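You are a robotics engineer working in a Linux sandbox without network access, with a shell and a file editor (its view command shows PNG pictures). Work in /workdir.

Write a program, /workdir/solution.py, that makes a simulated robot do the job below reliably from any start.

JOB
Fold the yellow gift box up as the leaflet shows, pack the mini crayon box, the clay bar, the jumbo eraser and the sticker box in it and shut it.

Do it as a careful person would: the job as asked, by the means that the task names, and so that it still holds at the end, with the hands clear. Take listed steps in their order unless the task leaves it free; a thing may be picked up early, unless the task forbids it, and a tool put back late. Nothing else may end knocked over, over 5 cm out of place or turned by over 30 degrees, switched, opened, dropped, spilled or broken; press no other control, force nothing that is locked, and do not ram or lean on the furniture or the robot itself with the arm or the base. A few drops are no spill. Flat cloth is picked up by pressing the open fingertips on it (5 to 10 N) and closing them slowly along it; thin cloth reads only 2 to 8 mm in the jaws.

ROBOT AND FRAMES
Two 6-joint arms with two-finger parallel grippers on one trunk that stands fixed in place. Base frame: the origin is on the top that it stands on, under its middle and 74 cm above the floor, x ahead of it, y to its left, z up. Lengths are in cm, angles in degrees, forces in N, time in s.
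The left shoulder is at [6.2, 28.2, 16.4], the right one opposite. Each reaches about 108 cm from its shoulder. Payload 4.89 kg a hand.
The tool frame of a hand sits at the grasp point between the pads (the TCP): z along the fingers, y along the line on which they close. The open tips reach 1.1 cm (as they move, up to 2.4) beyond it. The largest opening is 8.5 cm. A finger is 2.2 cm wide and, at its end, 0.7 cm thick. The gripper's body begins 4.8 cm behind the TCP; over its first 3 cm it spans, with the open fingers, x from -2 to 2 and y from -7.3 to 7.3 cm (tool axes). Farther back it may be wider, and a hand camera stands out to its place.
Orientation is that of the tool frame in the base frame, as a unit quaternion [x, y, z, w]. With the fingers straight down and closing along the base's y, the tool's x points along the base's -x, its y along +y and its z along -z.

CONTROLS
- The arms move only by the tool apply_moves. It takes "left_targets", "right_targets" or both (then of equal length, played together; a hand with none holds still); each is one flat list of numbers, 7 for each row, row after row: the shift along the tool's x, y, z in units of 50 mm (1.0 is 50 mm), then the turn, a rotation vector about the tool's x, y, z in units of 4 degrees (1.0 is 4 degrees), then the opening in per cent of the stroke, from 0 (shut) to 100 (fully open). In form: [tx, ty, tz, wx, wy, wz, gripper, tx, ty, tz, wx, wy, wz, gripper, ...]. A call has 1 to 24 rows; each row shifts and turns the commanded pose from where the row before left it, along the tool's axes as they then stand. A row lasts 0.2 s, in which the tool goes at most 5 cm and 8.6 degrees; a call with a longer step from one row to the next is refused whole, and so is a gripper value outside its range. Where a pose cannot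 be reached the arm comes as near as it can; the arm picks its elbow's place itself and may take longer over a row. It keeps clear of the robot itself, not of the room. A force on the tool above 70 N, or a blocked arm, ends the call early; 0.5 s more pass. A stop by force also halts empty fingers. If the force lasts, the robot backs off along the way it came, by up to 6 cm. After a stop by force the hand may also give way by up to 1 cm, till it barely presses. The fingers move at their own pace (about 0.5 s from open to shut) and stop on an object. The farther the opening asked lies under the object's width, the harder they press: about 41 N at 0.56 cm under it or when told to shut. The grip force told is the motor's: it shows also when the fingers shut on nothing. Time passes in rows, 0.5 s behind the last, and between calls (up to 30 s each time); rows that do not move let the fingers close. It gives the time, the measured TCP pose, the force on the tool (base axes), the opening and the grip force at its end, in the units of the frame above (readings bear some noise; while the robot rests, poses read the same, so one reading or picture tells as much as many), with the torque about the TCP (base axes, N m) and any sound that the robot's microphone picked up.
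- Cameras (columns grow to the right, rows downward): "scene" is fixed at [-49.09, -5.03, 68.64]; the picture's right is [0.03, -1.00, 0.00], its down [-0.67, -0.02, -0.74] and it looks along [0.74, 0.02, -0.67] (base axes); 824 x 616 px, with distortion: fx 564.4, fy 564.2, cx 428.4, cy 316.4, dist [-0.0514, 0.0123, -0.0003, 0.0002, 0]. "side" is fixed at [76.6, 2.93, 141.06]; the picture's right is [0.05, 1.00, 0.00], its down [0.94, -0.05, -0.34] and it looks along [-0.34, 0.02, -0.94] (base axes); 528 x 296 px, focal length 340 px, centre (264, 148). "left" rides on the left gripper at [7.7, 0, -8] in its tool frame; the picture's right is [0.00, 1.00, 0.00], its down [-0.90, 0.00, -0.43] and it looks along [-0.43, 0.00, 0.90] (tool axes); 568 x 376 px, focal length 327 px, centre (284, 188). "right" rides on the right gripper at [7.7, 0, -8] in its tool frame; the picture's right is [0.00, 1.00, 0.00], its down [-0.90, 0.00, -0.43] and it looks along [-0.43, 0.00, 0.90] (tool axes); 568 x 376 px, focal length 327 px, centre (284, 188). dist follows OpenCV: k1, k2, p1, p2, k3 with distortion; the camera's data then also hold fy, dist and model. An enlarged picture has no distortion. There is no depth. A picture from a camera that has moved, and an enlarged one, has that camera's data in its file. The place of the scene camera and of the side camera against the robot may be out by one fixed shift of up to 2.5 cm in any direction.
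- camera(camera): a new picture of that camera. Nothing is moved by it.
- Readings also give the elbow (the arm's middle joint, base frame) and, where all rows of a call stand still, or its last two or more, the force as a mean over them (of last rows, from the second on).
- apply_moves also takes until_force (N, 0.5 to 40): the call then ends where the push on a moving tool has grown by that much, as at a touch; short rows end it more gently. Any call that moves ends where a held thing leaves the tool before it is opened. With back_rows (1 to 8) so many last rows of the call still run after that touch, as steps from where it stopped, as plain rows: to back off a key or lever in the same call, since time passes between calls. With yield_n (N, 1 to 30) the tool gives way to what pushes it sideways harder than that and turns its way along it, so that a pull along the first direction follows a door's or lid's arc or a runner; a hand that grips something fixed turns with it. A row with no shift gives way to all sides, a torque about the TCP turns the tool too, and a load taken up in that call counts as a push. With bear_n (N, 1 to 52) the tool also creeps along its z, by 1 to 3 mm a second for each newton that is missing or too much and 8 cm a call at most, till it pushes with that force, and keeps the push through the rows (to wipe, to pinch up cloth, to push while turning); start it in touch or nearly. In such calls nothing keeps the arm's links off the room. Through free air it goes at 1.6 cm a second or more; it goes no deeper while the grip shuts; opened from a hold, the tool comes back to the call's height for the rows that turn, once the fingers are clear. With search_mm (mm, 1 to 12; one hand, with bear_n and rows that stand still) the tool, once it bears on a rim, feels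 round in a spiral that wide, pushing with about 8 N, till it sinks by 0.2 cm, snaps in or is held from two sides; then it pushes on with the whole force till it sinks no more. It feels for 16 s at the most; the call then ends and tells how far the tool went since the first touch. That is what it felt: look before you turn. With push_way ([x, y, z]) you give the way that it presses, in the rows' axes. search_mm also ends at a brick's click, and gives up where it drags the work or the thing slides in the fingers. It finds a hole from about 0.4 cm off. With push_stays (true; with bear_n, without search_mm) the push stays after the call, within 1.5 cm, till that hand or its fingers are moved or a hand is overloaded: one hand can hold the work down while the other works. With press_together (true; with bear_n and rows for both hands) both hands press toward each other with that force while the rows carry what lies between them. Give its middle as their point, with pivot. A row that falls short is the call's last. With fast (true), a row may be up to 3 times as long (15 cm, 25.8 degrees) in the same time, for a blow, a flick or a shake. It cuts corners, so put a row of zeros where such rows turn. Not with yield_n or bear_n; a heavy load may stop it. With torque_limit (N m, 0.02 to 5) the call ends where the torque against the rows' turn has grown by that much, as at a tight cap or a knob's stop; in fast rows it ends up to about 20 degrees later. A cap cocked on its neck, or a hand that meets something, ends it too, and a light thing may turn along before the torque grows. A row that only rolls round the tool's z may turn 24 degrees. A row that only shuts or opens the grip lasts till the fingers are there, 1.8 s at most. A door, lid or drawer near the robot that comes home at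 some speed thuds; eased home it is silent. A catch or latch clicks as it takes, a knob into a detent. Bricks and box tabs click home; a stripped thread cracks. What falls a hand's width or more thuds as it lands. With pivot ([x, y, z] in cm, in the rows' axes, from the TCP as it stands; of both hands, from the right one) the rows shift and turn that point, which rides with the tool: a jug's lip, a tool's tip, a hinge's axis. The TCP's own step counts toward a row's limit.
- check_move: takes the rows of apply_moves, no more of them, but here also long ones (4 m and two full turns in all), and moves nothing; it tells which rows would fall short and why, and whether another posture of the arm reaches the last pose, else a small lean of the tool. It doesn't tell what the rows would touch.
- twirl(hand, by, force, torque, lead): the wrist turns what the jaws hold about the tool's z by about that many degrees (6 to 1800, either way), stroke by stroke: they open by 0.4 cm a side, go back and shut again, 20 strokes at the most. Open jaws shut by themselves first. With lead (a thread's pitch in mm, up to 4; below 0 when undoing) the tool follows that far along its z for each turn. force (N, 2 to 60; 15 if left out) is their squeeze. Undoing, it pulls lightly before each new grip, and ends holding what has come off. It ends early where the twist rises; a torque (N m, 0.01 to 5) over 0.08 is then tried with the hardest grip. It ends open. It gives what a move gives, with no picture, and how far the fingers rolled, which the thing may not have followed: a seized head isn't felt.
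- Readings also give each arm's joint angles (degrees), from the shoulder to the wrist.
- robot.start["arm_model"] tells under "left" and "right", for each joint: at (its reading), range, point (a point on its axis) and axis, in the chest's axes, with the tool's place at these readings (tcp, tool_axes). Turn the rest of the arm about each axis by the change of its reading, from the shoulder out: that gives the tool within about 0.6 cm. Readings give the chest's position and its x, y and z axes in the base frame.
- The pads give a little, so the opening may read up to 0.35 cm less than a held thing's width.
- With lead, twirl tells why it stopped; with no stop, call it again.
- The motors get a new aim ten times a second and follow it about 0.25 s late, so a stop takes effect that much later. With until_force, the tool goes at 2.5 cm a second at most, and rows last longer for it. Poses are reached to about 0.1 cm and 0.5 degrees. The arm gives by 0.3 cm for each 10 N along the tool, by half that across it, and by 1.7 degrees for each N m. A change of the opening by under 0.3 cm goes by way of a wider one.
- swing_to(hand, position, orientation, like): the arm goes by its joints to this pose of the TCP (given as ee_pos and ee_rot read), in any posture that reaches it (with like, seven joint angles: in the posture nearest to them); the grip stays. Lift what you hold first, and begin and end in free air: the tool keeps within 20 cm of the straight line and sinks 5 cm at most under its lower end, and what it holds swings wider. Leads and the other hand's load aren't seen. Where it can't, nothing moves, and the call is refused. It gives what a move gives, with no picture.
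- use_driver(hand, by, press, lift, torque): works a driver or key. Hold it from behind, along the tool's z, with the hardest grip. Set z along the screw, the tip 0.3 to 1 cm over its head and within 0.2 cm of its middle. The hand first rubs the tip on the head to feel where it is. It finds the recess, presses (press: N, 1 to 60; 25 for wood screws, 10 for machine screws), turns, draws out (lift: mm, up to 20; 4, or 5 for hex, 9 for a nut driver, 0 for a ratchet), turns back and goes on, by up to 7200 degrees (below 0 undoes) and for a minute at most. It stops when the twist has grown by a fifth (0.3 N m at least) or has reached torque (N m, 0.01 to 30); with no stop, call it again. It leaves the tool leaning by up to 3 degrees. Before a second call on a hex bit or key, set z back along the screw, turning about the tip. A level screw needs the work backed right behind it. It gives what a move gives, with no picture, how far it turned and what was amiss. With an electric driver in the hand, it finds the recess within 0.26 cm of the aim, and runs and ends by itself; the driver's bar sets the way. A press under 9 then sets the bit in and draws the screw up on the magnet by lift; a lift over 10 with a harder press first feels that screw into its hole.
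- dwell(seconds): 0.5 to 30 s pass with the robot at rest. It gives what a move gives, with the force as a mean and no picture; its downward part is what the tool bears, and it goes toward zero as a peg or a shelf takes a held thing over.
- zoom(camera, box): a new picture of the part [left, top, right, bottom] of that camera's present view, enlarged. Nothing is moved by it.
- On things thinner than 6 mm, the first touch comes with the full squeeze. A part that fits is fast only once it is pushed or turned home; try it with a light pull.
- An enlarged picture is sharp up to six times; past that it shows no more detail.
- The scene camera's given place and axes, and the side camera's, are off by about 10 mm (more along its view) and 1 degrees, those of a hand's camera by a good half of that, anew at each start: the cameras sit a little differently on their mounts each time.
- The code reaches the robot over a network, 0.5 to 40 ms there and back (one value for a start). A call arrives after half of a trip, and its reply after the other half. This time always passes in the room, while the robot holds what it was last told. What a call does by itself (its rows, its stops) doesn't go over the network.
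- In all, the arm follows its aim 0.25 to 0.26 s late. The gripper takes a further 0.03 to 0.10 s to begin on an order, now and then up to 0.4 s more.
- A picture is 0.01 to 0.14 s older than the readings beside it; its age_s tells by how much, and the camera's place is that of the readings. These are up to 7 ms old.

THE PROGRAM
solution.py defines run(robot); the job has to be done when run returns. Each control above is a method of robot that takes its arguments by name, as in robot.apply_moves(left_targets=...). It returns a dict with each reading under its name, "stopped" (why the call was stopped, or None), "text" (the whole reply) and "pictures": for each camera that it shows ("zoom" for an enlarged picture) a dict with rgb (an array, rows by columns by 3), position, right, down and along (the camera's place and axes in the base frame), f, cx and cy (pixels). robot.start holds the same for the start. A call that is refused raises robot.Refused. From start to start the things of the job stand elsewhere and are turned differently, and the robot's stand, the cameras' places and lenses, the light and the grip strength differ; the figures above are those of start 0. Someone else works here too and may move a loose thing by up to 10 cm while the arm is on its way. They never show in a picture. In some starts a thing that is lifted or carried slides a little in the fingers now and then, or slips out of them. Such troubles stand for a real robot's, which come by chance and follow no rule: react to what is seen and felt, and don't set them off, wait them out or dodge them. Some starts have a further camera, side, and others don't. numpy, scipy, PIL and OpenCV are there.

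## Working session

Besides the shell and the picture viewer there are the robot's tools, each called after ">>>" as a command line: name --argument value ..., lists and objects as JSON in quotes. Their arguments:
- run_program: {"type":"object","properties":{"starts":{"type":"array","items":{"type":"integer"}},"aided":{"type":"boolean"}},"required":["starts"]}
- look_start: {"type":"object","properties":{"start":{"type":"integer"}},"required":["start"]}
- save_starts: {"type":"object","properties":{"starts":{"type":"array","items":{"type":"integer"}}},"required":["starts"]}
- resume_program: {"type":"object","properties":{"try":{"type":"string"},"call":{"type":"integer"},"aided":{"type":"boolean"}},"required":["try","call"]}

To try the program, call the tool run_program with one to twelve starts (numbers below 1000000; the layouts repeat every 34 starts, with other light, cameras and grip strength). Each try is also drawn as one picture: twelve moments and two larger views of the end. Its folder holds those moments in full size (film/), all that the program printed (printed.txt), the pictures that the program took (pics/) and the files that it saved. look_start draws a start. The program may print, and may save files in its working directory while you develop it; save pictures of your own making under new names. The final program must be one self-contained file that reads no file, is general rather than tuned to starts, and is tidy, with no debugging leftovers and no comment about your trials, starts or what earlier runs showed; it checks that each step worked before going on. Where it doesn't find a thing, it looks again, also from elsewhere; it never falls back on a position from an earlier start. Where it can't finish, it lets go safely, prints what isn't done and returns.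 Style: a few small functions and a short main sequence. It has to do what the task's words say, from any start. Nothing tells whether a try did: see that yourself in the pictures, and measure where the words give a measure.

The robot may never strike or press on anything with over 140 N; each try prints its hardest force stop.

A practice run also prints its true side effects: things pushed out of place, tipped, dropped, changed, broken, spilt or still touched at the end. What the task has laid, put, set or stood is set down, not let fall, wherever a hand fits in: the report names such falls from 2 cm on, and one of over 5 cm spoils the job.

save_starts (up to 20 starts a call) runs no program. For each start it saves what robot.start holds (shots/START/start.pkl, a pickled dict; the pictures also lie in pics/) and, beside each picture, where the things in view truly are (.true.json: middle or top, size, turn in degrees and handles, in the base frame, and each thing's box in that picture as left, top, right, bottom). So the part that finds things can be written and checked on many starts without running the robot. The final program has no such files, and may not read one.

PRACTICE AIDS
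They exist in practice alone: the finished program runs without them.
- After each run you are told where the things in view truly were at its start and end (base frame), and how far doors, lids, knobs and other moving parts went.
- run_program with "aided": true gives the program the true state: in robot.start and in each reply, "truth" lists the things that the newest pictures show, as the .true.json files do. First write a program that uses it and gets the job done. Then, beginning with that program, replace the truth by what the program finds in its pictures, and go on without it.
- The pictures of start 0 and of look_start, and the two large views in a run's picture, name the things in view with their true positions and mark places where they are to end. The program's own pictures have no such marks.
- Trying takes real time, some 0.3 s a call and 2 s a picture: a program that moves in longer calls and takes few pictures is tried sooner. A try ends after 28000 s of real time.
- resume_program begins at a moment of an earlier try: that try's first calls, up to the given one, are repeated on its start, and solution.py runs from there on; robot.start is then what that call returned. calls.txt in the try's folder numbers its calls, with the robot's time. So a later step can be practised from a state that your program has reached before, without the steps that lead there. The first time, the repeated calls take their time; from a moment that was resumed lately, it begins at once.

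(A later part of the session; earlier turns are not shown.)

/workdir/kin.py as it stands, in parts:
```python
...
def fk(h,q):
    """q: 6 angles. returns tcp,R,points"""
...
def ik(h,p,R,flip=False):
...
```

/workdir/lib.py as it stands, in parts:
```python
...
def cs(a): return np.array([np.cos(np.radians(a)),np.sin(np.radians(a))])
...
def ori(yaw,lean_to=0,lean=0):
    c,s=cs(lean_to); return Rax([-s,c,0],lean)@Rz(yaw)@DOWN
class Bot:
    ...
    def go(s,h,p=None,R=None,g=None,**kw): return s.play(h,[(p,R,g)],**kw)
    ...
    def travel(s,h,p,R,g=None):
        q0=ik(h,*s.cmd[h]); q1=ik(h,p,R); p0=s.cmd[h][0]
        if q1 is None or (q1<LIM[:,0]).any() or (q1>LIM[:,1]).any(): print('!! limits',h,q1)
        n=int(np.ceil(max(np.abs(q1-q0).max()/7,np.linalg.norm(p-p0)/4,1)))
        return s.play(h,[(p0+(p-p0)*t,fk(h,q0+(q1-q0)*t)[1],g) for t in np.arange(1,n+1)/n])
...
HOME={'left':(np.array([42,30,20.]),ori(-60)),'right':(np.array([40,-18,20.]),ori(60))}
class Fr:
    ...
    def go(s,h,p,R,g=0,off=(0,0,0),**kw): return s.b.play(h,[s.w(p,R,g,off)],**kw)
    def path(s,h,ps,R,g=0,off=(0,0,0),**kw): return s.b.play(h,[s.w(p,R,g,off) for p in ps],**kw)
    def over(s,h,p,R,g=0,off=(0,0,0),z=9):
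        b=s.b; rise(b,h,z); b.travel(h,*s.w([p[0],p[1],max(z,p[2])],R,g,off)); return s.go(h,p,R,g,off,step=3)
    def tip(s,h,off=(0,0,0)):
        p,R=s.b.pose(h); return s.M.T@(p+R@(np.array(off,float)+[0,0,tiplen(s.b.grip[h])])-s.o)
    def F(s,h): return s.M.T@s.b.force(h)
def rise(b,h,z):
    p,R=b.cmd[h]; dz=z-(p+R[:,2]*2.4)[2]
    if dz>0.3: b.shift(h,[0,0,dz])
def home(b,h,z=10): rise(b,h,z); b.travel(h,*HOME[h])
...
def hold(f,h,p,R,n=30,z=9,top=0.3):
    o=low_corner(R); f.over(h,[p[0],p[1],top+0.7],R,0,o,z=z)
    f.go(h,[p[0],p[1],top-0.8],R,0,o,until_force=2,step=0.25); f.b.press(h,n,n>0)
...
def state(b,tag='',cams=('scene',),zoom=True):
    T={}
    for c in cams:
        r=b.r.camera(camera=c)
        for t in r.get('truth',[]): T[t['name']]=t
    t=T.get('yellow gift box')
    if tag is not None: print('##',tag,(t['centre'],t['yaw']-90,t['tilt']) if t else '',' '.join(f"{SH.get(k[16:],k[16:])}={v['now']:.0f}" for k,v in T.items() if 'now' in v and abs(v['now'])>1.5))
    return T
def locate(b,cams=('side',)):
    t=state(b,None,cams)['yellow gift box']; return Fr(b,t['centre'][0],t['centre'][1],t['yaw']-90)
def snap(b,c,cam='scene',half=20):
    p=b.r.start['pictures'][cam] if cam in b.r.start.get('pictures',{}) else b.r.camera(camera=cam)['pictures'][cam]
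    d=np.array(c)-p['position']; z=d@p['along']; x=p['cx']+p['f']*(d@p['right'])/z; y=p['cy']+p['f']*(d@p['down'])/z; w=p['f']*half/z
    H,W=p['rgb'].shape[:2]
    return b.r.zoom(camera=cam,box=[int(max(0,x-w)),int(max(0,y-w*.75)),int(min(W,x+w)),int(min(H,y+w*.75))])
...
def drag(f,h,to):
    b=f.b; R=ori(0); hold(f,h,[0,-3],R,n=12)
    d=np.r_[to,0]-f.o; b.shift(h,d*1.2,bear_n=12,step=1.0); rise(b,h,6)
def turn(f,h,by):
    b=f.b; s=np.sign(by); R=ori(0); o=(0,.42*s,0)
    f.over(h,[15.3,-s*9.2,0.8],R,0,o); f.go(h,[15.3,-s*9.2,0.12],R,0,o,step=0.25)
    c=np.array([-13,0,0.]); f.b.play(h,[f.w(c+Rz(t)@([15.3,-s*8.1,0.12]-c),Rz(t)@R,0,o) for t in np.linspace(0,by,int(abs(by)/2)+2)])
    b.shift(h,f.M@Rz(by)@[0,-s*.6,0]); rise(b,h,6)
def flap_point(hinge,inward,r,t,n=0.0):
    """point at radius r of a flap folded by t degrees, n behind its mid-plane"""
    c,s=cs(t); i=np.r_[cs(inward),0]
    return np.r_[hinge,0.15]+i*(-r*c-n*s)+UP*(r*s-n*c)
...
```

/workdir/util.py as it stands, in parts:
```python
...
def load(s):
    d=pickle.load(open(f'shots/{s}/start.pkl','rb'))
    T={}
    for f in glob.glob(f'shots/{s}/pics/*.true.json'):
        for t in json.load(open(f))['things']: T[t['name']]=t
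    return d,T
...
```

View /workdir/start0/pics/000_scene.png

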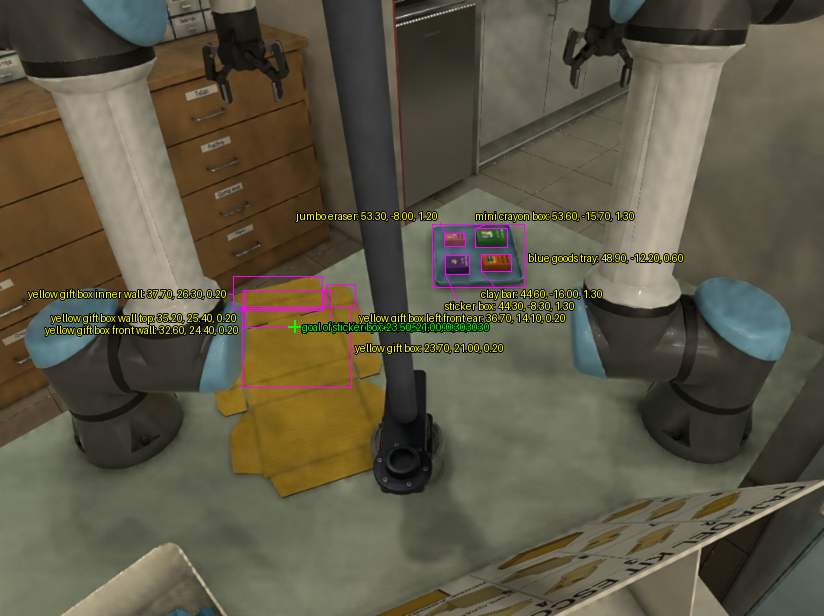

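View /workdir/pics/leaf.png

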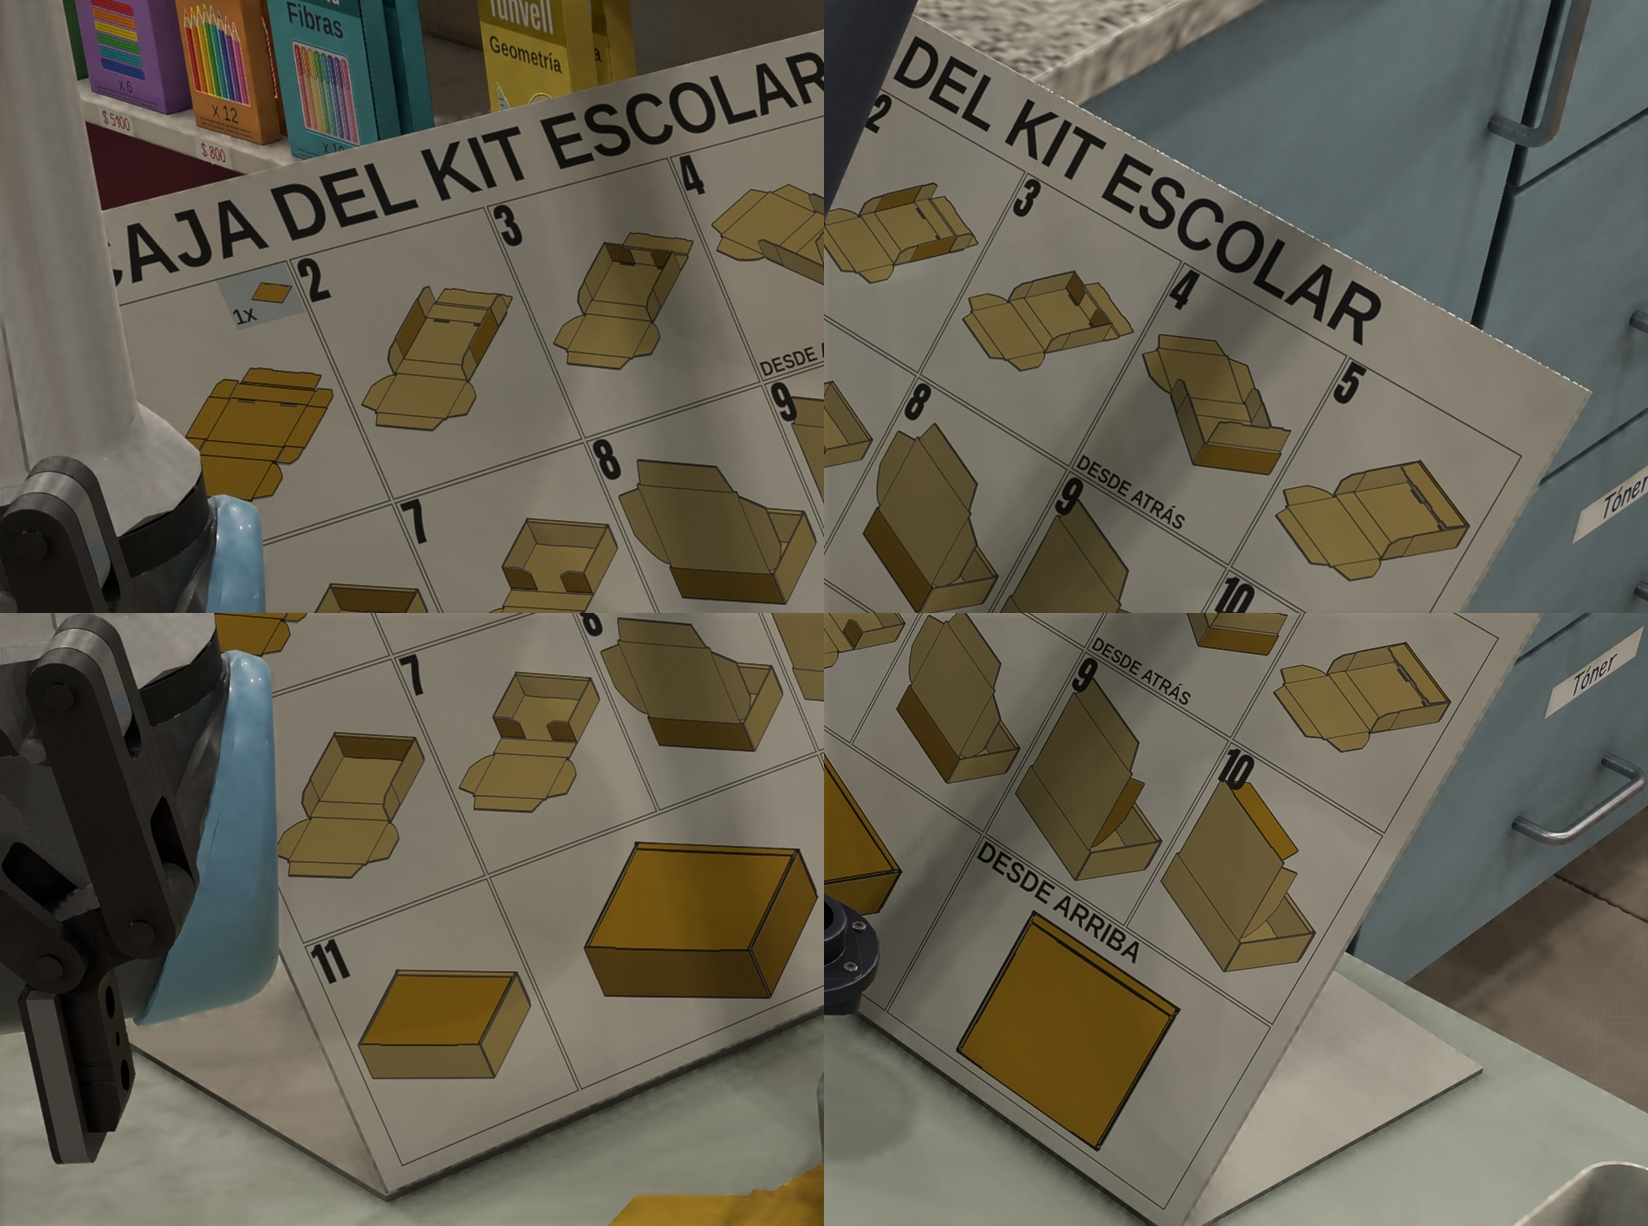

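```bash
cd /workdir; cat > fitcol.py <<'E'
import pickle,re,numpy as np
from kin import *
np.set_printoptions(precision=1,suppress=True,linewidth=170)
D=pickle.load(open('runs/018_start12/cm.pkl','rb'))
def seg(a,b,c,d):
    t=np.linspace(0,1,25)[:,None]; A=a+(b-a)*t; B=c+(d-c)*t
    return np.linalg.norm(A[:,None]-B[None],axis=2).min()
rows=[]
for i,(p1,p2,R,yaw,lt,ln,t) in enumerate(D):
    m=re.search(r"row 2 \(row 2: the arm would meet the robot's body; short by ([\d.]+)",t)
    if not m: continue
    s=float(m.group(1)); d=(p2-p1)/np.linalg.norm(p2-p1); p=p2-d*s
    q=ik('left',p,R)
    if q is None: continue
    P=fk('left',q)[2]
    rows.append((i%3==0,p,R,q,P,yaw,lt,ln))
import pickle; pickle.dump(rows,open('cmrows.pkl','wb'))
for pole in (0,1):
  print('pole',pole)
  for r in [r for r in rows if r[0]==pole][:32]:
    _,p,R,q,P,yaw,lt,ln=r
    b,sh,e0,e1,w1,w2,w3,fl,tcp=P; cam=p+R@[9,0,-8]
    if not pole: print(p,f'{yaw:5.0f}{lt:5.0f}{ln:3.0f}',q,'r',round(np.hypot(*(p[:2]-[6,42])),1), np.array([seg(sh,e0,w1,w2),seg(sh,e0,w2,w3),seg(sh,e0,w3,fl),seg(sh,e0,cam,cam),seg(b,sh,w3,tcp)]))
    else: print(p,f'{yaw:5.0f}{lt:5.0f}{ln:3.0f}',np.array([np.hypot(*x[:2]) for x in (e0,e1,w1,w2,w3,fl,tcp,cam)]))
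E
python3 fitcol.py
```

```text
pole 0
[20.4 33.3 16. ]     3   16 30 [-18.6 -33.8 138.2  74.4  91.4 -15. ] r 16.8 [26.1 26.1 21.6 12.6 10.9]
[37.3 19.1  2.5]  -149  129 30 [   0.2    8.6  159.6  188.1   67.1 -145.2] r 38.8 [13.7 13.7 22.5 37.1 24.8]
[19.7 20.9  8. ]    -9   53 15 [  8.4 -36.1 153.6 110.2  76.9  -1.6] r 25.2 [17.5 17.5 19.3  9.3 18. ]
[27.1 23.7  8. ]    59  173 15 [ 14.1 -31.2 158.9 142.5  91.9  73.3] r 27.9 [14.2 14.2 21.9 21.9 21.9]
[32.5 14.9  2.5]    37  156 30 [ 25.7  14.9 159.4 204.3  91.   62.2] r 37.9 [13.8 13.8 20.9 30.4 24.5]
[17.5 24.6  2.5]   -82   34 30 [ -7.5 -23.6 157.7 106.8  77.1 -93.1] r 20.9 [14.9 14.9 15.7 16.2 14.8]
[13.6 19.9  2.5]    34 -159 30 [ 67.8  -5.  159.6 155.2 120.  101.7] r 23.4 [13.7 13.7 23.5 27.6 23.2]
[14.9  3.6  2.5]   -55  107 30 [ 49.1  13.7 159.1 200.6  78.2  -3.4] r 39.4 [14.  14.  21.5 26.  24.8]
[15.8 30.3 16. ]    45  -21 15 [  2.2 -50.2 142.8  78.4  94.9  47.5] r 15.3 [23.7 23.7 19.2 11.4 10.3]
[26.5 27.2  2.5]   -39  103  0 [  3.9 -19.2 158.8 139.6  90.  -34.9] r 25.3 [14.2 14.2 21.5 16.2 21.5]
[26.3 27.1  2.5]    -1  156  0 [  4.1 -19.5 158.9 139.4  90.    3.5] r 25.2 [14.1 14.1 21.3 13.7 21.3]
[20.2 24.3 16. ]    54  140 15 [  1.8 -66.5 150.7  96.2  80.9  57. ] r 22.7 [19.2 19.2 17.9 14.6 14.6]
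[14.  25.5 16. ]  -101  109  0 [ 17.  -59.6 146.2  86.6  90.  -84.2] r 18.3 [21.8 21.8 18.6 16.7 12.5]
[17.2 29.  16. ]     1 -174  0 [ -1.9 -63.7 146.4  82.7  90.   -0.9] r 17.2 [21.7 21.7 17.5  7.6 10.8]
[21.2 26.8  2.5]  -103 -135 45 [ 54.2   4.1 159.6 154.8 134.3 -44.7] r 21.5 [13.7 13.7 23.6 23.3 23.1]
[16.3 22.   8. ]   -34  111  0 [ 26.1 -40.1 155.3 115.2  90.   -7.5] r 22.5 [16.4 16.4 19.   9.3 18.1]
[29.4 30.9  2.5]    28 -128 45 [ 33.5  13.1 159.8 177.  134.9  60. ] r 25.9 [13.5 13.5 23.1 26.2 24.6]
[41.1 21.6  2.5]  -141  116 45 [ -18.2   15.8  159.6  183.3   45.6 -155.9] r 40.6 [13.6 13.6 22.8 36.9 24.8]
[23.5 14.9  2.5]  -123  131 15 [ 28.3  -6.  160.  168.1  84.8 -94.4] r 32.3 [13.4 13.4 23.3 29.1 24.1]
[19.3 33.2 16. ]   -60   -4 15 [-12.9 -48.3 142.4  79.7  94.3 -72.1] r 16.0 [23.9 23.9 19.8 17.  11.1]
[19.3 33.9 16. ]   -84 -114 15 [  2.1 -62.8 149.1  92.  103.9 -82.2] r 15.6 [20.1 20.1 18.3 19.6 13.5]
[28.5 26.2 16. ]   -10  165 30 [ -3.9 -63.1 158.2 123.7  80.7 -11.3] r 27.5 [14.6 14.6 18.9 10.2 18.6]
[14.3 21.2  8. ]    41   22 30 [  8.  -30.  150.3  93.8  75.5  45.7] r 22.4 [19.4 19.4 17.8 14.1 14.5]
[22.4 35.7  2.5]   -40    8 15 [-21.7 -29.3 159.1 115.1  93.4 -60.8] r 17.6 [14.  14.  16.5 14.9 16. ]
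[17.2 31.2  8. ]    -9 -110 30 [ 37.1 -34.3 156.5 112.4 118.5  30.8] r 15.6 [15.7 15.7 18.8  9.9 16.7]
[31.2 24.1  2.5]    52 -154 30 [ 28.8   7.5 159.7 185.6 114.1  77. ] r 30.9 [13.6 13.6 22.6 29.7 24.8]
[22.9 34.1 16. ]   -51  149  0 [-20.7 -58.2 146.1  87.9  90.  -71.5] r 18.7 [21.9 21.9 19.  15.5 13.1]
[27.8 30.5  2.5]  -123 -154  0 [  -5.   -20.9  159.5  138.6   90.  -128.2] r 24.7 [13.7 13.7 20.8 28.  20.8]
[23.8 24.   2.5]   -43  104  0 [ 13.3 -19.2 158.8 139.6  90.  -30.1] r 25.3 [14.2 14.2 21.5 15.7 21.5]
[39.2 29.5  2.5]  -109  111 45 [ -36.6    0.4  158.9  144.2   47.1 -151.2] r 35.5 [14.1 14.1 23.  31.4 23. ]
[18.6 26.6 16. ]   -82  178 15 [ 13.  -67.  151.4  99.1  92.8 -69. ] r 19.9 [18.8 18.8 18.  15.8 15.1]
[17.4 25.8  2.5]    17  -99 15 [ 32.2 -21.5 159.2 131.7 103.7  50.3] r 19.8 [13.9 13.9 19.9 15.2 19.6]
pole 1
[9.5 3.  2.5]   -16  -83 15 [29.4 35.3 21.2  8.7 10.8 10.  10.   3.6]
[ 6.6 -1.2  8. ]  -113  131  0 [35.9 40.1 19.8  8.9  6.7  6.7  6.7 12.4]
[6.3 1.5 2.5]    -5  -40 45 [20.2 29.8 27.1 16.2 21.6 14.9  6.5  4.3]
[5.5 0.8 8. ]    37  -98 30 [28.4 31.7 14.3  3.2 11.8  7.7  5.6  8. ]
[ 3.4  0.2 16. ]   -61   43 15 [45.7 49.9 24.4 14.2  9.1  6.7  3.4  9.4]
[21.9 -5.6  2.5]    45  168 45 [17.2 23.9 17.8  7.   5.5 12.5 22.6 15.9]
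[ 4.8 -7.2 16. ]   -37  -21  0 [36.4 39.5 15.7  3.4  8.7  8.7  8.7  3. ]
[31.4  7.   8. ]   -63  115 45 [28.2 41.3 42.1 29.8 33.1 31.6 32.1 31.6]
[7.  1.3 2.5]  -148  -49  0 [32.3 37.3 21.6 11.2  7.2  7.2  7.2 15.9]
[7.  1.6 2.5]    31  -91 30 [24.5 29.3 16.7  4.8 12.5  8.8  7.2  6.4]
[12.4 -3.7 16. ]   -30 -178 30 [37.8 39.8 13.6  5.8  4.2  6.7 13.   1.8]
[6.8 1.7 2.5]  -113  -40 45 [20.1 29.9 27.4 16.5 21.9 15.2  7.  16.2]
[7.1 4.  2.5]   -17   -1  0 [34.4 39.4 23.5 13.6  8.1  8.1  8.1  6.7]
[ 1.7  4.7 16. ]  -112  167  0 [49.2 51.6 21.  14.4  5.   5.   5.  14. ]
[13.5  1.3  2.5]   -61  136 45 [15.5 23.2 26.7 20.4 13.3 10.5 13.6 13.4]
[2.  9.3 2.5]     6  127  0 [40.9 44.2 25.2 18.8  9.5  9.5  9.5 10.8]
[ 1.8 -2.1 16. ]    -3  -74 15 [36.4 39.1 14.4  1.9  8.9  6.3  2.8  7.6]
[6.6 3.9 2.5]    38   30 15 [33.7 40.8 28.3 16.9 13.9 11.3  7.6  1.7]
[ 9.  -2.3  2.5]  -123   81  0 [29.  34.7 20.7  8.8  9.3  9.3  9.3 14.9]
[4.8 2.3 8. ]    48 -108 15 [35.7 38.5 15.7  5.9  4.6  3.8  5.3  6.3]
[5.3 0.6 8. ]  -135  -91  0 [38.  41.7 20.  10.4  5.3  5.3  5.3 13.5]
[6.4 1.9 2.5]    23   31 45 [27.3 38.5 34.7 22.  23.6 16.6  6.7  5.8]
[13.8 -0.9  2.5]     2 -150 15 [27.7 33.2 19.5  7.4  9.3 11.  13.8  3.9]
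[27.6  8.8  8. ]    26   93 45 [28.9 41.9 43.8 32.  37.2 33.  28.9 22.4]
[ 3.9  3.4 16. ]   -39  -98 15 [41.6 44.2 16.2  6.7  4.1  3.3  5.1  7.7]
[5.9 3.5 2.5]   -41  -13 30 [28.2 36.7 27.7 15.  17.7 12.9  6.8  9.1]
[ 5.8 -4.5  2.5]   -23 -111 15 [25.8 29.4 14.   1.7 11.   9.1  7.4  4.4]
[3.4 4.4 8. ]   -74   28 30 [39.9 47.  31.3 19.5 17.3 12.4  5.6 15.4]
[ 2.7 -1.4 16. ]   -23    5 45 [34.2 41.9 28.9 16.3 19.7 12.7  3.1  3.7]
[ 6.2 -5.1  2.5]    10   41  0 [27.9 32.5 17.5  5.6  8.1  8.1  8.1  7.2]
[2.2 5.6 8. ]   -43   34 15 [44.4 49.1 27.7 18.3 11.7  9.3  6.  13.2]
[4.5 1.5 8. ]   -93   62 30 [39.2 45.8 31.3 20.7 15.9 11.   4.8 14.5]
```

```bash
cd /workdir
cat survey.py; python3 - <<'E'
from util import *
for s in range(34):
    d,T=load(s); b=T.get('yellow gift box'); t=T.get('blue goods tray')
    f=lambda c:(round(c[0]*.743-c[1]*.669),round(c[0]*.669+c[1]*.743))
    print(s,'side' in d['pictures'],'box',b and (b['centre'][:2],f(b['centre']),round((b['yaw']-90+180)%360-180)),'tray',t and (t['centre'][:2],f(t['centre']),round(t['yaw'])))
E
```

```text
import pickle,json,glob,os,cv2,numpy as np
for s in range(40):
    if not os.path.exists(f'shots/{s}/start.pkl'): continue
    d=pickle.load(open(f'shots/{s}/start.pkl','rb'))
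    T={}
    for f in glob.glob(f'shots/{s}/pics/*.true.json'):
        for t in json.load(open(f))['things']: T[t['name']]=t
    b=T.get('yellow gift box',{}); tr=T.get('blue goods tray',{})
    p=d['pictures']
    print(s,'box',b.get('centre'),b.get('size'),b.get('yaw'),'tray',tr.get('centre'),tr.get('yaw'),'cam',p['scene']['position'],p['scene']['rgb'].shape,round(p['scene']['f']),'side' in p, 'sh',d['arm_model']['left']['point'][0],d['chest position'], p['left']['rgb'].shape,p['left']['f'],[k for k in T if k not in('yellow gift box','mini crayon box','yellow gift box inside','clay bar','jumbo eraser','sticker box','blue goods tray') and 'yellow' not in k])
for k in range(0,36,6):
    ims=[]
    for s in range(k,k+6):
        im=cv2.imread(f'shots/{s}/pics/000_scene.png'); im=cv2.resize(im,(660,493)); cv2.putText(im,str(s),(10,30),0,1,(0,0,255),2); ims.append(im)
    cv2.imwrite(f'pics/sheet{k}.png',np.vstack([np.hstack(ims[:3]),np.hstack(ims[3:])]))
0 True box ([23.7, 21.0], (4, 31), 21) tray ([48.9, -12.2], (44, 24), -178)
1 True box ([13.9, 26.8], (-8, 29), 40) tray ([41.4, -9.9], (37, 20), 11)
2 True box ([15.7, 20.4], (-2, 26), 78) tray ([44.0, -2.4], (34, 28), 81)
3 True box ([12.2, 18.9], (-4, 22), 28) tray ([32.6, 2.3], (23, 24), 14)
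4 True box ([12.1, 16.3], (-2, 20), 79) tray ([30.8, -11.8], (31, 12), 62)
5 True box ([13.1, 13.1], (1, 18), 25) tray ([39.0, -3.8], (32, 23), 4)
6 True box ([7.2, 17.1], (-6, 18), 59) tray ([27.8, 1.9], (19, 20), 134)
7 True box ([4.9, 23.0], (-12, 20), 51) tray ([29.3, -8.0], (27, 14), 90)
8 True box ([13.9, 12.0], (2, 18), 48) tray ([39.2, -4.7], (32, 23), -88)
9 True box ([16.8, 12.9], (4, 21), 69) tray ([40.5, -2.7], (32, 25), -150)
10 True box ([7.6, 17.4], (-6, 18), 84) tray ([34.4, 5.6], (22, 27), 116)
11 True box ([14.2, 11.7], (3, 18), 60) tray ([46.5, -2.7], (36, 29), 125)
12 True box ([22.7, 19.2], (4, 29), 37) tray ([40.6, -17.9], (42, 14), -128)
13 True box ([18.0, 19.1], (1, 26), 6) tray ([39.1, -13.4], (38, 16), 180)
14 True box ([13.9, 22.9], (-5, 26), 49) tray ([31.4, -8.9], (29, 14), 44)
15 True box ([13.9, 19.8], (-3, 24), 40) tray ([39.6, -12.4], (38, 17), -117)
16 True box ([10.9, 14.8], (-2, 18), 33) tray ([39.0, -18.7], (41, 12), 50)
17 True box ([8.2, 17.5], (-6, 18), 83) tray ([40.2, -1.4], (31, 26), 131)
18 True box ([14.7, 17.9], (-1, 23), 8) tray ([36.1, -13.2], (36, 14), 6)
19 True box ([21.2, 7.2], (11, 20), 10) tray ([55.6, -9.5], (48, 30), -68)
20 True box ([3.0, 22.3], (-13, 19), 55) tray None
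21 True box ([18.2, 24.7], (-3, 31), 53) tray None
22 True box ([12.9, 12.0], (2, 18), 18) tray ([47.5, -6.7], (40, 27), -66)
23 True box ([8.2, 16.1], (-5, 17), 62) tray ([30.9, -5.5], (27, 17), -6)
24 True box ([2.2, 22.9], (-14, 18), 50) tray ([30.1, 0.0], (22, 20), 80)
25 True box ([15.9, 13.1], (3, 20), 66) tray None
26 True box ([14.9, 18.6], (-1, 24), 30) tray ([35.7, -4.5], (30, 21), 111)
27 True box ([18.7, 21.8], (-1, 29), 28) tray ([45.5, -5.4], (37, 26), 51)
28 True box ([13.5, 19.2], (-3, 23), 53) tray ([40.9, -4.7], (34, 24), -98)
29 True box ([8.0, 16.6], (-5, 18), -14) tray ([27.5, -7.5], (25, 13), -39)
30 True box ([11.1, 23.8], (-8, 25), 31) tray ([22.5, 0.1], (17, 15), -55)
31 True box ([2.8, 22.7], (-13, 19), 66) tray ([31.2, -9.2], (29, 14), -81)
32 True box ([22.5, 18.0], (5, 28), 66) tray ([38.2, -8.2], (34, 19), -140)
33 True box ([6.9, 19.4], (-8, 19), 39) tray None
```

View /workdir/pics/o0.png

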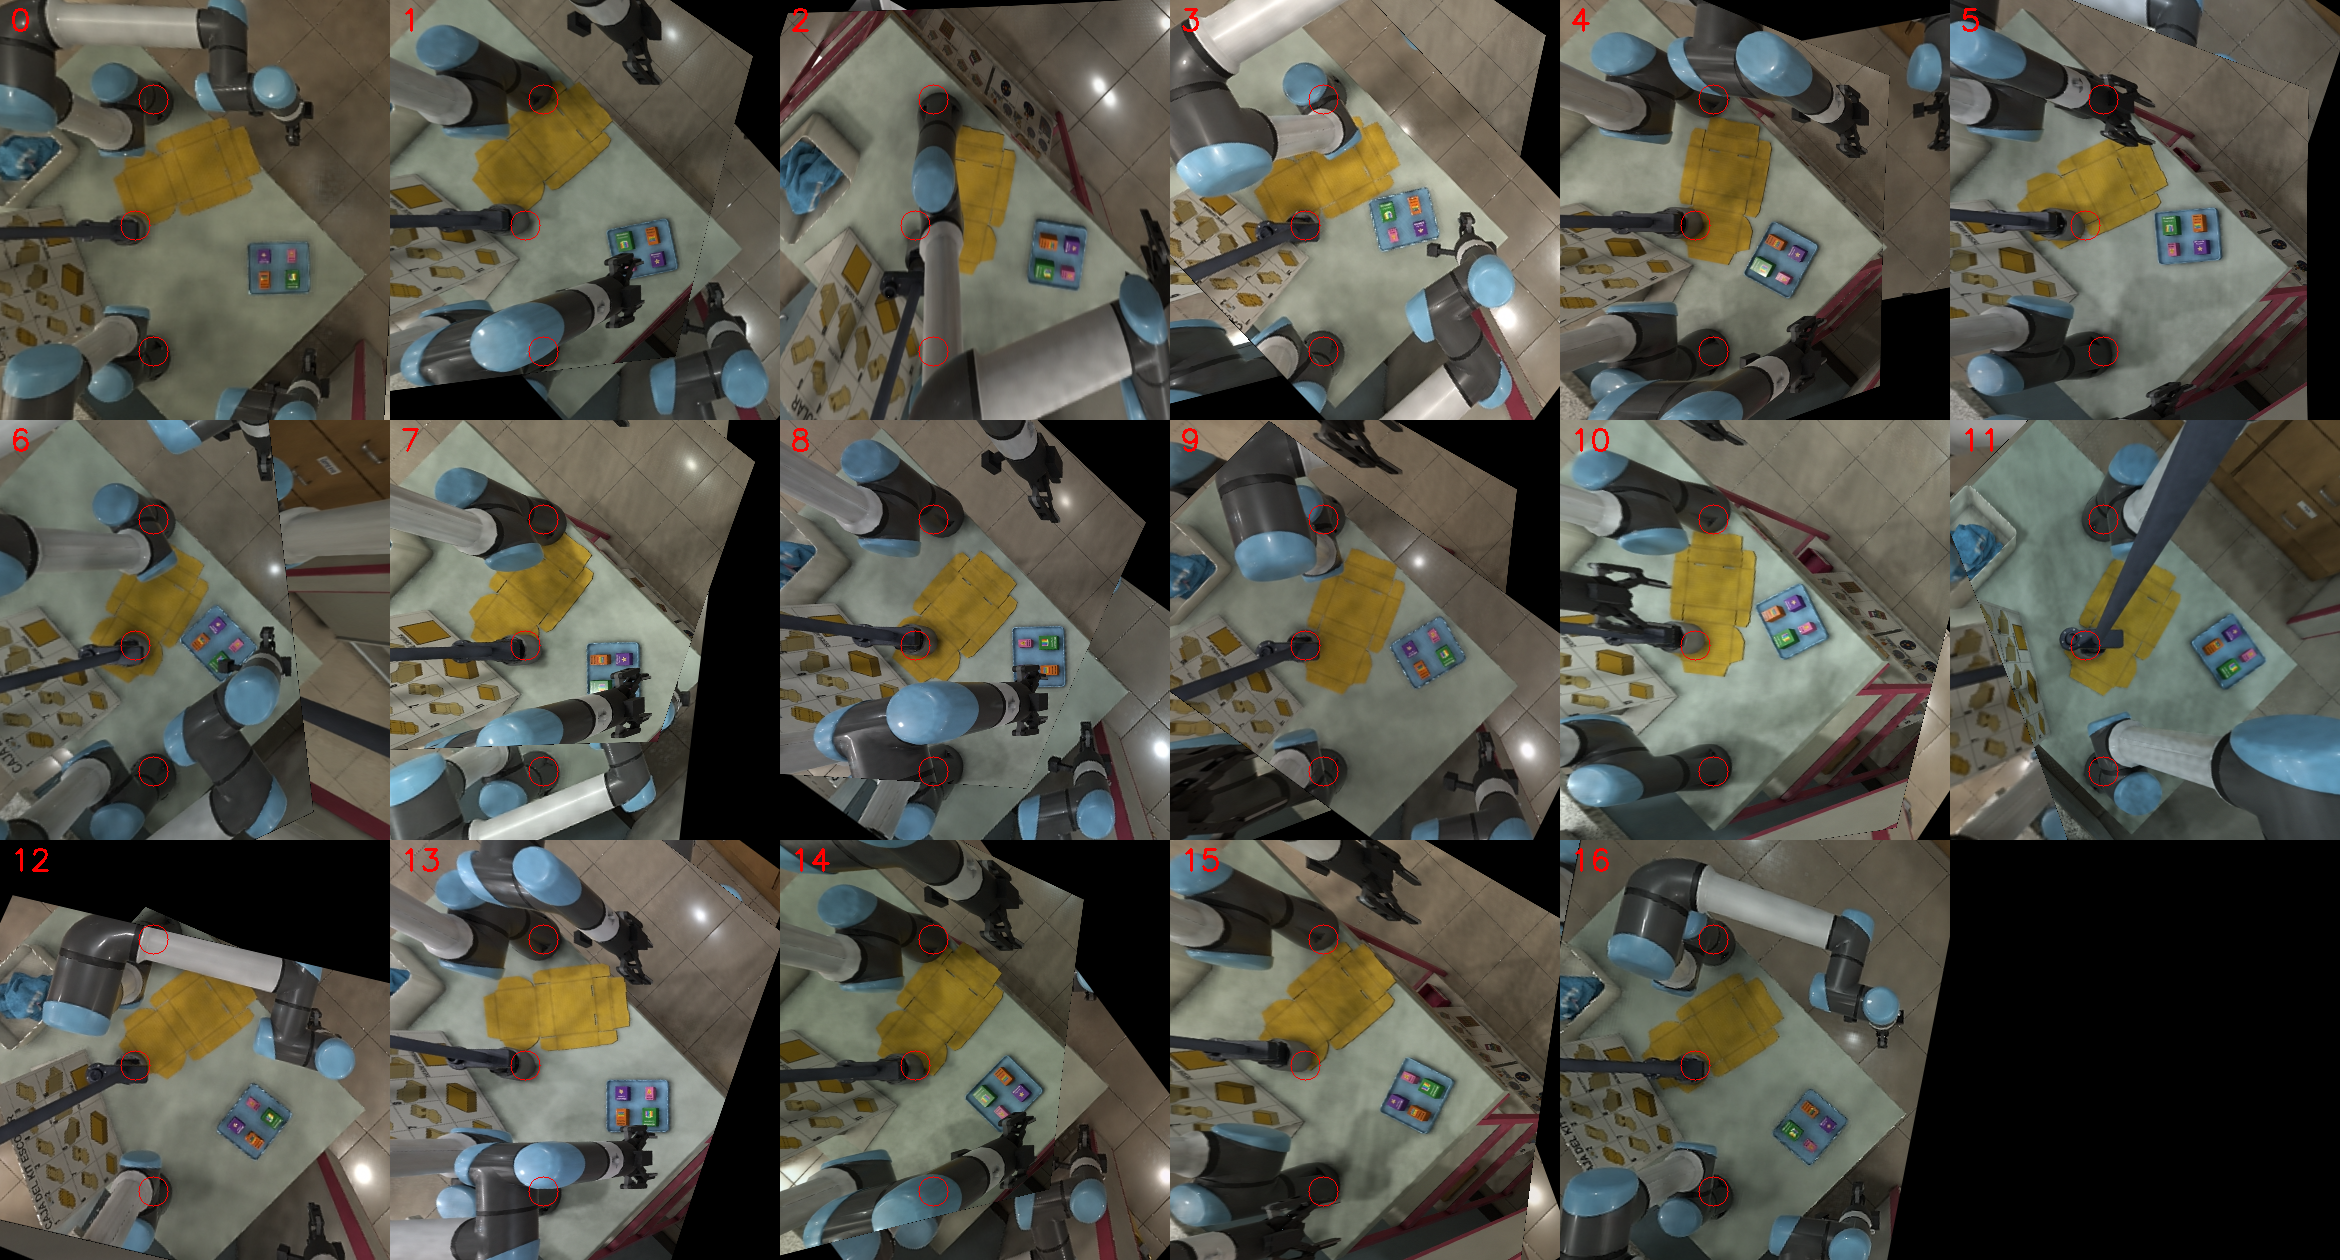

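```bash
cd /workdir
cat >> lib.py <<'E'
def raise_flap(f,h,hinge,inward,L,lift=72,to=145,pre=0.5):
    b=f.b; R=ori(inward); o=(-1.1,0,0); i=np.r_[cs(inward),0]
    P=lambda r,t,n=0.11: flap_point(hinge,inward,r,t,n)
    f.over(h,P(L+0.7,0)+[0,0,0.8],R,0,o); f.go(h,P(L+0.7,0)+[0,0,0.15],R,0,o,step=0.25)
    bias=(P(L+0.7,0)+[0,0,0.15]-f.tip(h,o))*UP
    f.go(h,P(L+0.6,0)+bias,R,0,o)
    r=f.go(h,P(L-0.7,0)+bias,R,0,o,until_force=2.5,step=0.12)
    e=(f.tip(h,o)-P(L,0))@i; print('edge',round(e,2),f.tip(h,o),bool(r['stopped']))
    Q=lambda r,t,n=0.11: P(r,t,n)+i*e+bias
    f.path(h,[Q(L-pre*.6,0),Q(L-pre,0)]+[Q(L-pre,t) for t in np.linspace(3,lift,int(lift/6)+1)],R,0,o)
    print('lift F',f.F(h))
    ps=[Q(L+0.5,lift),Q(L+1.2,lift*.7),Q(L+1.2,lift*.3)]
    if to:
        Q=lambda r,t: P(r,t,0.15)+i*(e-0.1)+bias
        ps+=[Q(L,t)-UP*1.1 for t in range(26,78,10)]+[Q(L-1.1,t) for t in np.linspace(84,to,8)]
        f.path(h,ps+[ps[-1]],R,0,o); print('fold F',f.F(h),f.tip(h,o)-ps[-1])
        ps=[Q(L-1.1,t) for t in np.linspace(to,65,5)]
    f.path(h,ps,R,0,o)
    return e
def place(b,C=(26,6.3),A=48):
    for k in range(5):
        f=locate(b); da=A-f.a; d=np.array(C)-f.o[:2]; print('at',f.o,round(f.a,1))
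        if np.linalg.norm(d)>6: drag(f,'right',np.array(C))
        elif abs(da)>4: home(b,'right'); turn(f,'left',da); home(b,'left')
        elif np.linalg.norm(d)>1.5: drag(f,'right',np.array(C))
        else: return f
        home(b,'right')
    return locate(b)
E
cat > solution.py <<'E'
exec(open('/workdir/lib.py').read())
def run(robot):
    b=Bot(robot); b.travel('left',*HOME['left'],0); b.travel('right',*HOME['right'],0)
    f=place(b); print('T',b.last['time'])
    hold(f,'left',[0,2],ori(180-360,90,25),25)
    raise_flap(f,'right',[0,-8.65],90,4.75); rise(b,'right',9); state(b,'s1',('scene','side'))
    home(b,'left'); f=locate(b)
    hold(f,'right',[0,-2],ori(0,-90,20),25)
    raise_flap(f,'left',[-1,8.65],-90,4.75); rise(b,'left',9); state(b,'s2',('scene','side')); snap(b,f.o)
E
```

```text
(no output)
```

>>> run_program --starts '[0]' --aided true

```text
start 0: the program ran to its end; ended at 132 s after 86 calls; force stops 0; side effects: kit box is still touched; picture: runs/019_start0/film.png
truly, at the start (base frame, cm): yellow gift box middle [23.7, 21.0, 0.2], turned 111.0 degrees; mini crayon box middle [53.6, -15.7, 1.3], turned -178.0 degrees; yellow gift box inside top [23.5, 21.0, 0.3], turned 111.0 degrees; clay bar middle [44.6, -16.0, 1.3], turned -178.0 degrees; jumbo eraser middle [53.3, -8.0, 1.2], turned -178.0 degrees; sticker box middle [44.3, -8.3, 1.3], turned -178.0 degrees; yellow gift box inner wall middle [37.7, 26.3, 0.2], turned to -0.0 degrees (shut 90.0, open 0.0); yellow gift box wall top middle [35.2, 25.4, 0.2], turned to -0.0 degrees (shut 90.0, open 0.0); yellow gift box front wall middle [32.6, 24.4, 0.2], turned to -0.0 degrees (shut 90.0, open 0.0); yellow gift box left front ear middle [36.7, 14.1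, 0.2], turned to -0.0 degrees (shut 90.0, open 0.0); blue goods tray middle [48.9, -12.2, 0.6], turned -178.0 degrees; yellow gift box right front ear middle [28.9, 34.8, 0.2], turned to -0.0 degrees (shut 90.0, open 0.0)
truly, at the end (base frame, cm): yellow gift box middle [25.9, 7.2, 0.2], turned 134.0 degrees; mini crayon box middle [53.6, -15.7, 1.3], turned -178.0 degrees; yellow gift box inside top [25.8, 7.1, 0.3], turned 134.0 degrees; clay bar middle [44.6, -16.0, 1.3], turned -178.0 degrees; jumbo eraser middle [53.3, -8.0, 1.2], turned -178.0 degrees; sticker box middle [44.3, -8.3, 1.3], turned -178.0 degrees; yellow gift box left side middle [33.6, -0.8, 0.2], turned to 0.3 degrees (shut 90.0, open 0.0); yellow gift box back wall middle [19.0, 0.6, 0.2], turned to 0.1 degrees (shut 90.0, open 0.0); yellow gift box front wall middle [32.9, 13.8, 0.2], turned to 0.1 degrees (shut 90.0, open 0.0); yellow gift box right side middle [18.3, 15.2, 0.2], turned to 0.4 degrees (shut 90.0, open 0.0); yellow gift box wall top middle [34.9, 15.7, 0.2], turned to -0.1 degrees (shut 90.0, open 0.0); yellow gift box left back ear middle [26.7, -7.3, 0.2], turned to 0.4 degrees (shut 90.0, open 0.0); yellow gift box left front ear middle [40.6, 5.9, 0.2], turned to 0.2 degrees (shut 90.0, open 0.0); yellow gift box right back ear middle [11.4, 8.7, 0.2], turned to 0.2 degrees (shut 90.0, open 0.0); yellow gift box inner wall middle [36.8, 17.6, 0.2], turned to 0.1 degrees (shut 90.0, open 0.0); yellow gift box right front ear middle [25.4, 21.9, 0.2], turned to -0.0 degrees (shut 90.0, open 0.0)
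truly, parts that move: yellow gift box inner wall turns from 90 (shut) to 0 (open) degrees: -0 at the start, -0 to 0.1 on the way, 0.1 at the end; yellow gift box wall top turns from 90 (shut) to 0 (open) degrees: -0 at the start, -0.1 to -0 on the way, -0.1 at the end; yellow gift box front wall turns from 90 (shut) to 0 (open) degrees: -0 at the start, -0.1 to 0.1 on the way, 0.1 at the end; yellow gift box left front ear turns from 90 (shut) to 0 (open) degrees: -0 at the start, -0 to 0.2 on the way, 0.2 at the end; yellow gift box right front ear turns from 90 (shut) to 0 (open) degrees: -0 at the start, -0 to -0 on the way, -0 at the end; yellow gift box right side turns from 90 (shut) to 0 (open) degrees: 0 at the start, 0 to 0.4 on the way, 0.4 at the end; yellow gift box left side turns from 90 (shut) to 0 (open) degrees: 0 at the start, 0 to 0.3 on the way, 0.3 at the end; yellow gift box back wall turns from 90 (shut) to 0 (open) degrees: -0 at the start, -0 to 0.1 on the way, 0.1 at the end
at [23.7 21.   0. ] 21.0
at [26.7  7.5  0. ] 13.0
at [24.4 13.1  0. ] 37.0
at [26.3  7.4  0. ] 34.0
at [23.6 10.1  0. ] 45.0
T 77.2
edge -0.47 [ -0.17 -13.87   0.  ] True
lift F [ 0.15 -0.28 -0.4 ]
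fold F [-0.07  0.07  0.1 ] [ 0.04 -0.19 -0.25]
## s1 ([26.0, 7.2, 0.2], 44.0, 0) 
edge -0.6 [-1.09 14.   -0.01] True
lift F [-0.44  0.7  -0.3 ]
fold F [-0.2  -0.64 -0.2 ] [-0.04  0.06  0.  ]
## s2 ([25.9, 7.2, 0.2], 44.0, 0)
```

```bash
cd /workdir; sed -n 30,70p runs/019_start0/calls.txt | cut -c1-260; cat runs/015_start19/printed.txt | tail -30 | cut -c1-200
```

```text
30 47.5 s apply_moves
31 49.6 s apply_moves
32 49.6 s camera
33 50.3 s apply_moves
34 54.4 s apply_moves
35 55.5 s apply_moves
36 56.7 s apply_moves
37 59.0 s apply_moves
38 59.7 s apply_moves
39 60.6 s apply_moves
40 61.3 s apply_moves
41 65.6 s apply_moves
42 66.3 s apply_moves
43 66.4 s camera
44 68.6 s apply_moves
45 69.7 s apply_moves
46 70.7 s apply_moves
47 72.0 s apply_moves
48 73.7 s apply_moves
49 74.6 s apply_moves
50 75.3 s apply_moves
51 77.2 s apply_moves
52 77.2 s camera
53 81.0 s apply_moves
54 82.1 s apply_moves
55 83.5 s apply_moves
56 84.8 s apply_moves
57 88.6 s apply_moves
58 89.7 s apply_moves
59 90.8 s apply_moves
60 91.5 s apply_moves
61 92.5 s apply_moves
62 96.0 s apply_moves
63 100.1 s apply_moves
64 101.6 s apply_moves
65 102.5 s apply_moves
66 102.5 s camera
67 102.5 s camera
68 104.4 s apply_moves
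69 108.1 s apply_moves
70 108.1 s camera
arc tip [ -0.02 -12.56   2.49] F [ -0.76 -18.14   5.7 ]##  ([28.7, 9.4, 0.1], 10.0, 0) Ls=31
-11.2 tip [  0.03 -11.96   3.15] F [ -2.33 -25.89  17.4 ]##  ([28.7, 9.5, 0.1], 10.0, 0) Ls=41
-10.3 tip [  0.05 -10.89   4.03] F [ -6.31 -26.    33.5 ]##  ([28.7, 9.6, 0.1], 10.0, 0) Ls=57
back tip [  0.07 -12.49   2.05] F [  0.82 -26.44  11.7 ]##  ([28.7, 9.7, 0.1], 10.0, 0) Ls=25
-8.9 tip [ 0.13 -9.56  4.02] F [ -4.01 -26.2   33.7 ]##  ([28.5, 10.9, 0.1], 10.0, 0) Ls=56
back tip [ -0.07 -11.72   1.51] F [-0.23 -0.16 -0.6 ]##  ([28.5, 10.9, 0.2], 10.0, 0) Ls=23
-7.5 tip [-0.05 -7.54  2.69] F [ 0.35 -3.21  0.2 ]##  ([28.5, 10.9, 0.2], 10.0, 0) Ls=85
back tip [ -0.01 -11.77   1.54] F [0.21 0.06 0.  ]##  ([28.5, 10.9, 0.2], 10.0, 0) Ls=45
-6.3 tip [-0.1  -6.41  2.3 ] F [-0.12 -5.26 -1.9 ]##  ([28.5, 10.8, 0.2], 10.0, 0) Ls=108
back tip [  0.02 -11.84   1.51] F [-0.23 -0.16  0.8 ]##  ([28.5, 10.8, 0.2], 10.0, 0) Ls=59
## later ([28.5, 10.8, 0.2], 10.0, 0) Ls=59
```

```bash
cd /workdir; python3 - <<'E'
s=open('lib.py').read()
a=s.index('def raise_flap'); b=s.index('def place')
new='''def raise_flap(f,h,hinge,inward,L,lift=72,to=145,pre=0.5):
    b=f.b; R=ori(inward); o=(-1.1,0,0); i=np.r_[cs(inward),0]
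    P=lambda r,t,n=0.03: flap_point(hinge,inward,r,t,n)
    f.over(h,P(L+0.8,0)+[0,0,0.6],R,0,o)
    f.go(h,P(L+0.8,0)-[0,0,0.6],R,0,o,until_force=2,step=0.15); zt=f.tip(h,o)[2]; F0=f.F(h)
    f.go(h,P(L+0.8,0)+[0,0,0.15],R,0,o)
    bias=(P(L+0.8,0)+[0,0,0.15]-f.tip(h,o))*UP
    f.go(h,P(L+0.7,0)+bias,R,0,o); print('table',round(zt,2),F0,'bias',bias,f.tip(h,o),f.F(h))
    r=f.go(h,P(L-0.7,0)+bias,R,0,o,until_force=2.5,step=0.12)
    e=(f.tip(h,o)-P(L,0))@i; print('edge',round(e,2),f.tip(h,o),f.F(h),bool(r['stopped']))
    Q=lambda r,t,n=0.03: P(r,t,n)+i*e+bias
    f.path(h,[Q(L-pre*.6,0),Q(L-pre,0)]+[Q(L-pre,t) for t in np.linspace(3,lift,int(lift/6)+1)],R,0,o)
    print('lift F',f.F(h))
    ps=[Q(L+0.5,lift),Q(L+1.2,lift*.7),Q(L+1.2,lift*.3)]
    if to:
        Q=lambda r,t: P(r,t,0.15)+i*(e-0.1)+bias
        ps+=[Q(L,t)-UP*1.1 for t in range(26,78,10)]+[Q(L-1.1,t) for t in np.linspace(84,to,8)]
        f.path(h,ps+[ps[-1]],R,0,o); print('fold F',f.F(h),f.tip(h,o)-ps[-1])
        ps=[Q(L-1.1,t) for t in np.linspace(to,65,5)]
    f.path(h,ps,R,0,o)
    return e
'''
open('lib.py','w').write(s[:a]+new+s[b:])
E
cat > solution.py <<'E'
exec(open('/workdir/lib.py').read())
def run(robot):
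    b=Bot(robot); f=locate(b)
    hold(f,'left',[0,2],ori(180-360,90,25),25)
    raise_flap(f,'right',[0,-8.65],90,4.75); rise(b,'right',9); state(b,'s1',('scene','side'))
    home(b,'left'); f=locate(b)
    hold(f,'right',[0,-2],ori(0,-90,20),25)
    raise_flap(f,'left',[-1,8.65],-90,4.75); rise(b,'left',9); state(b,'s2',('scene','side')); snap(b,f.o)
E
```

```text
(no output)
```

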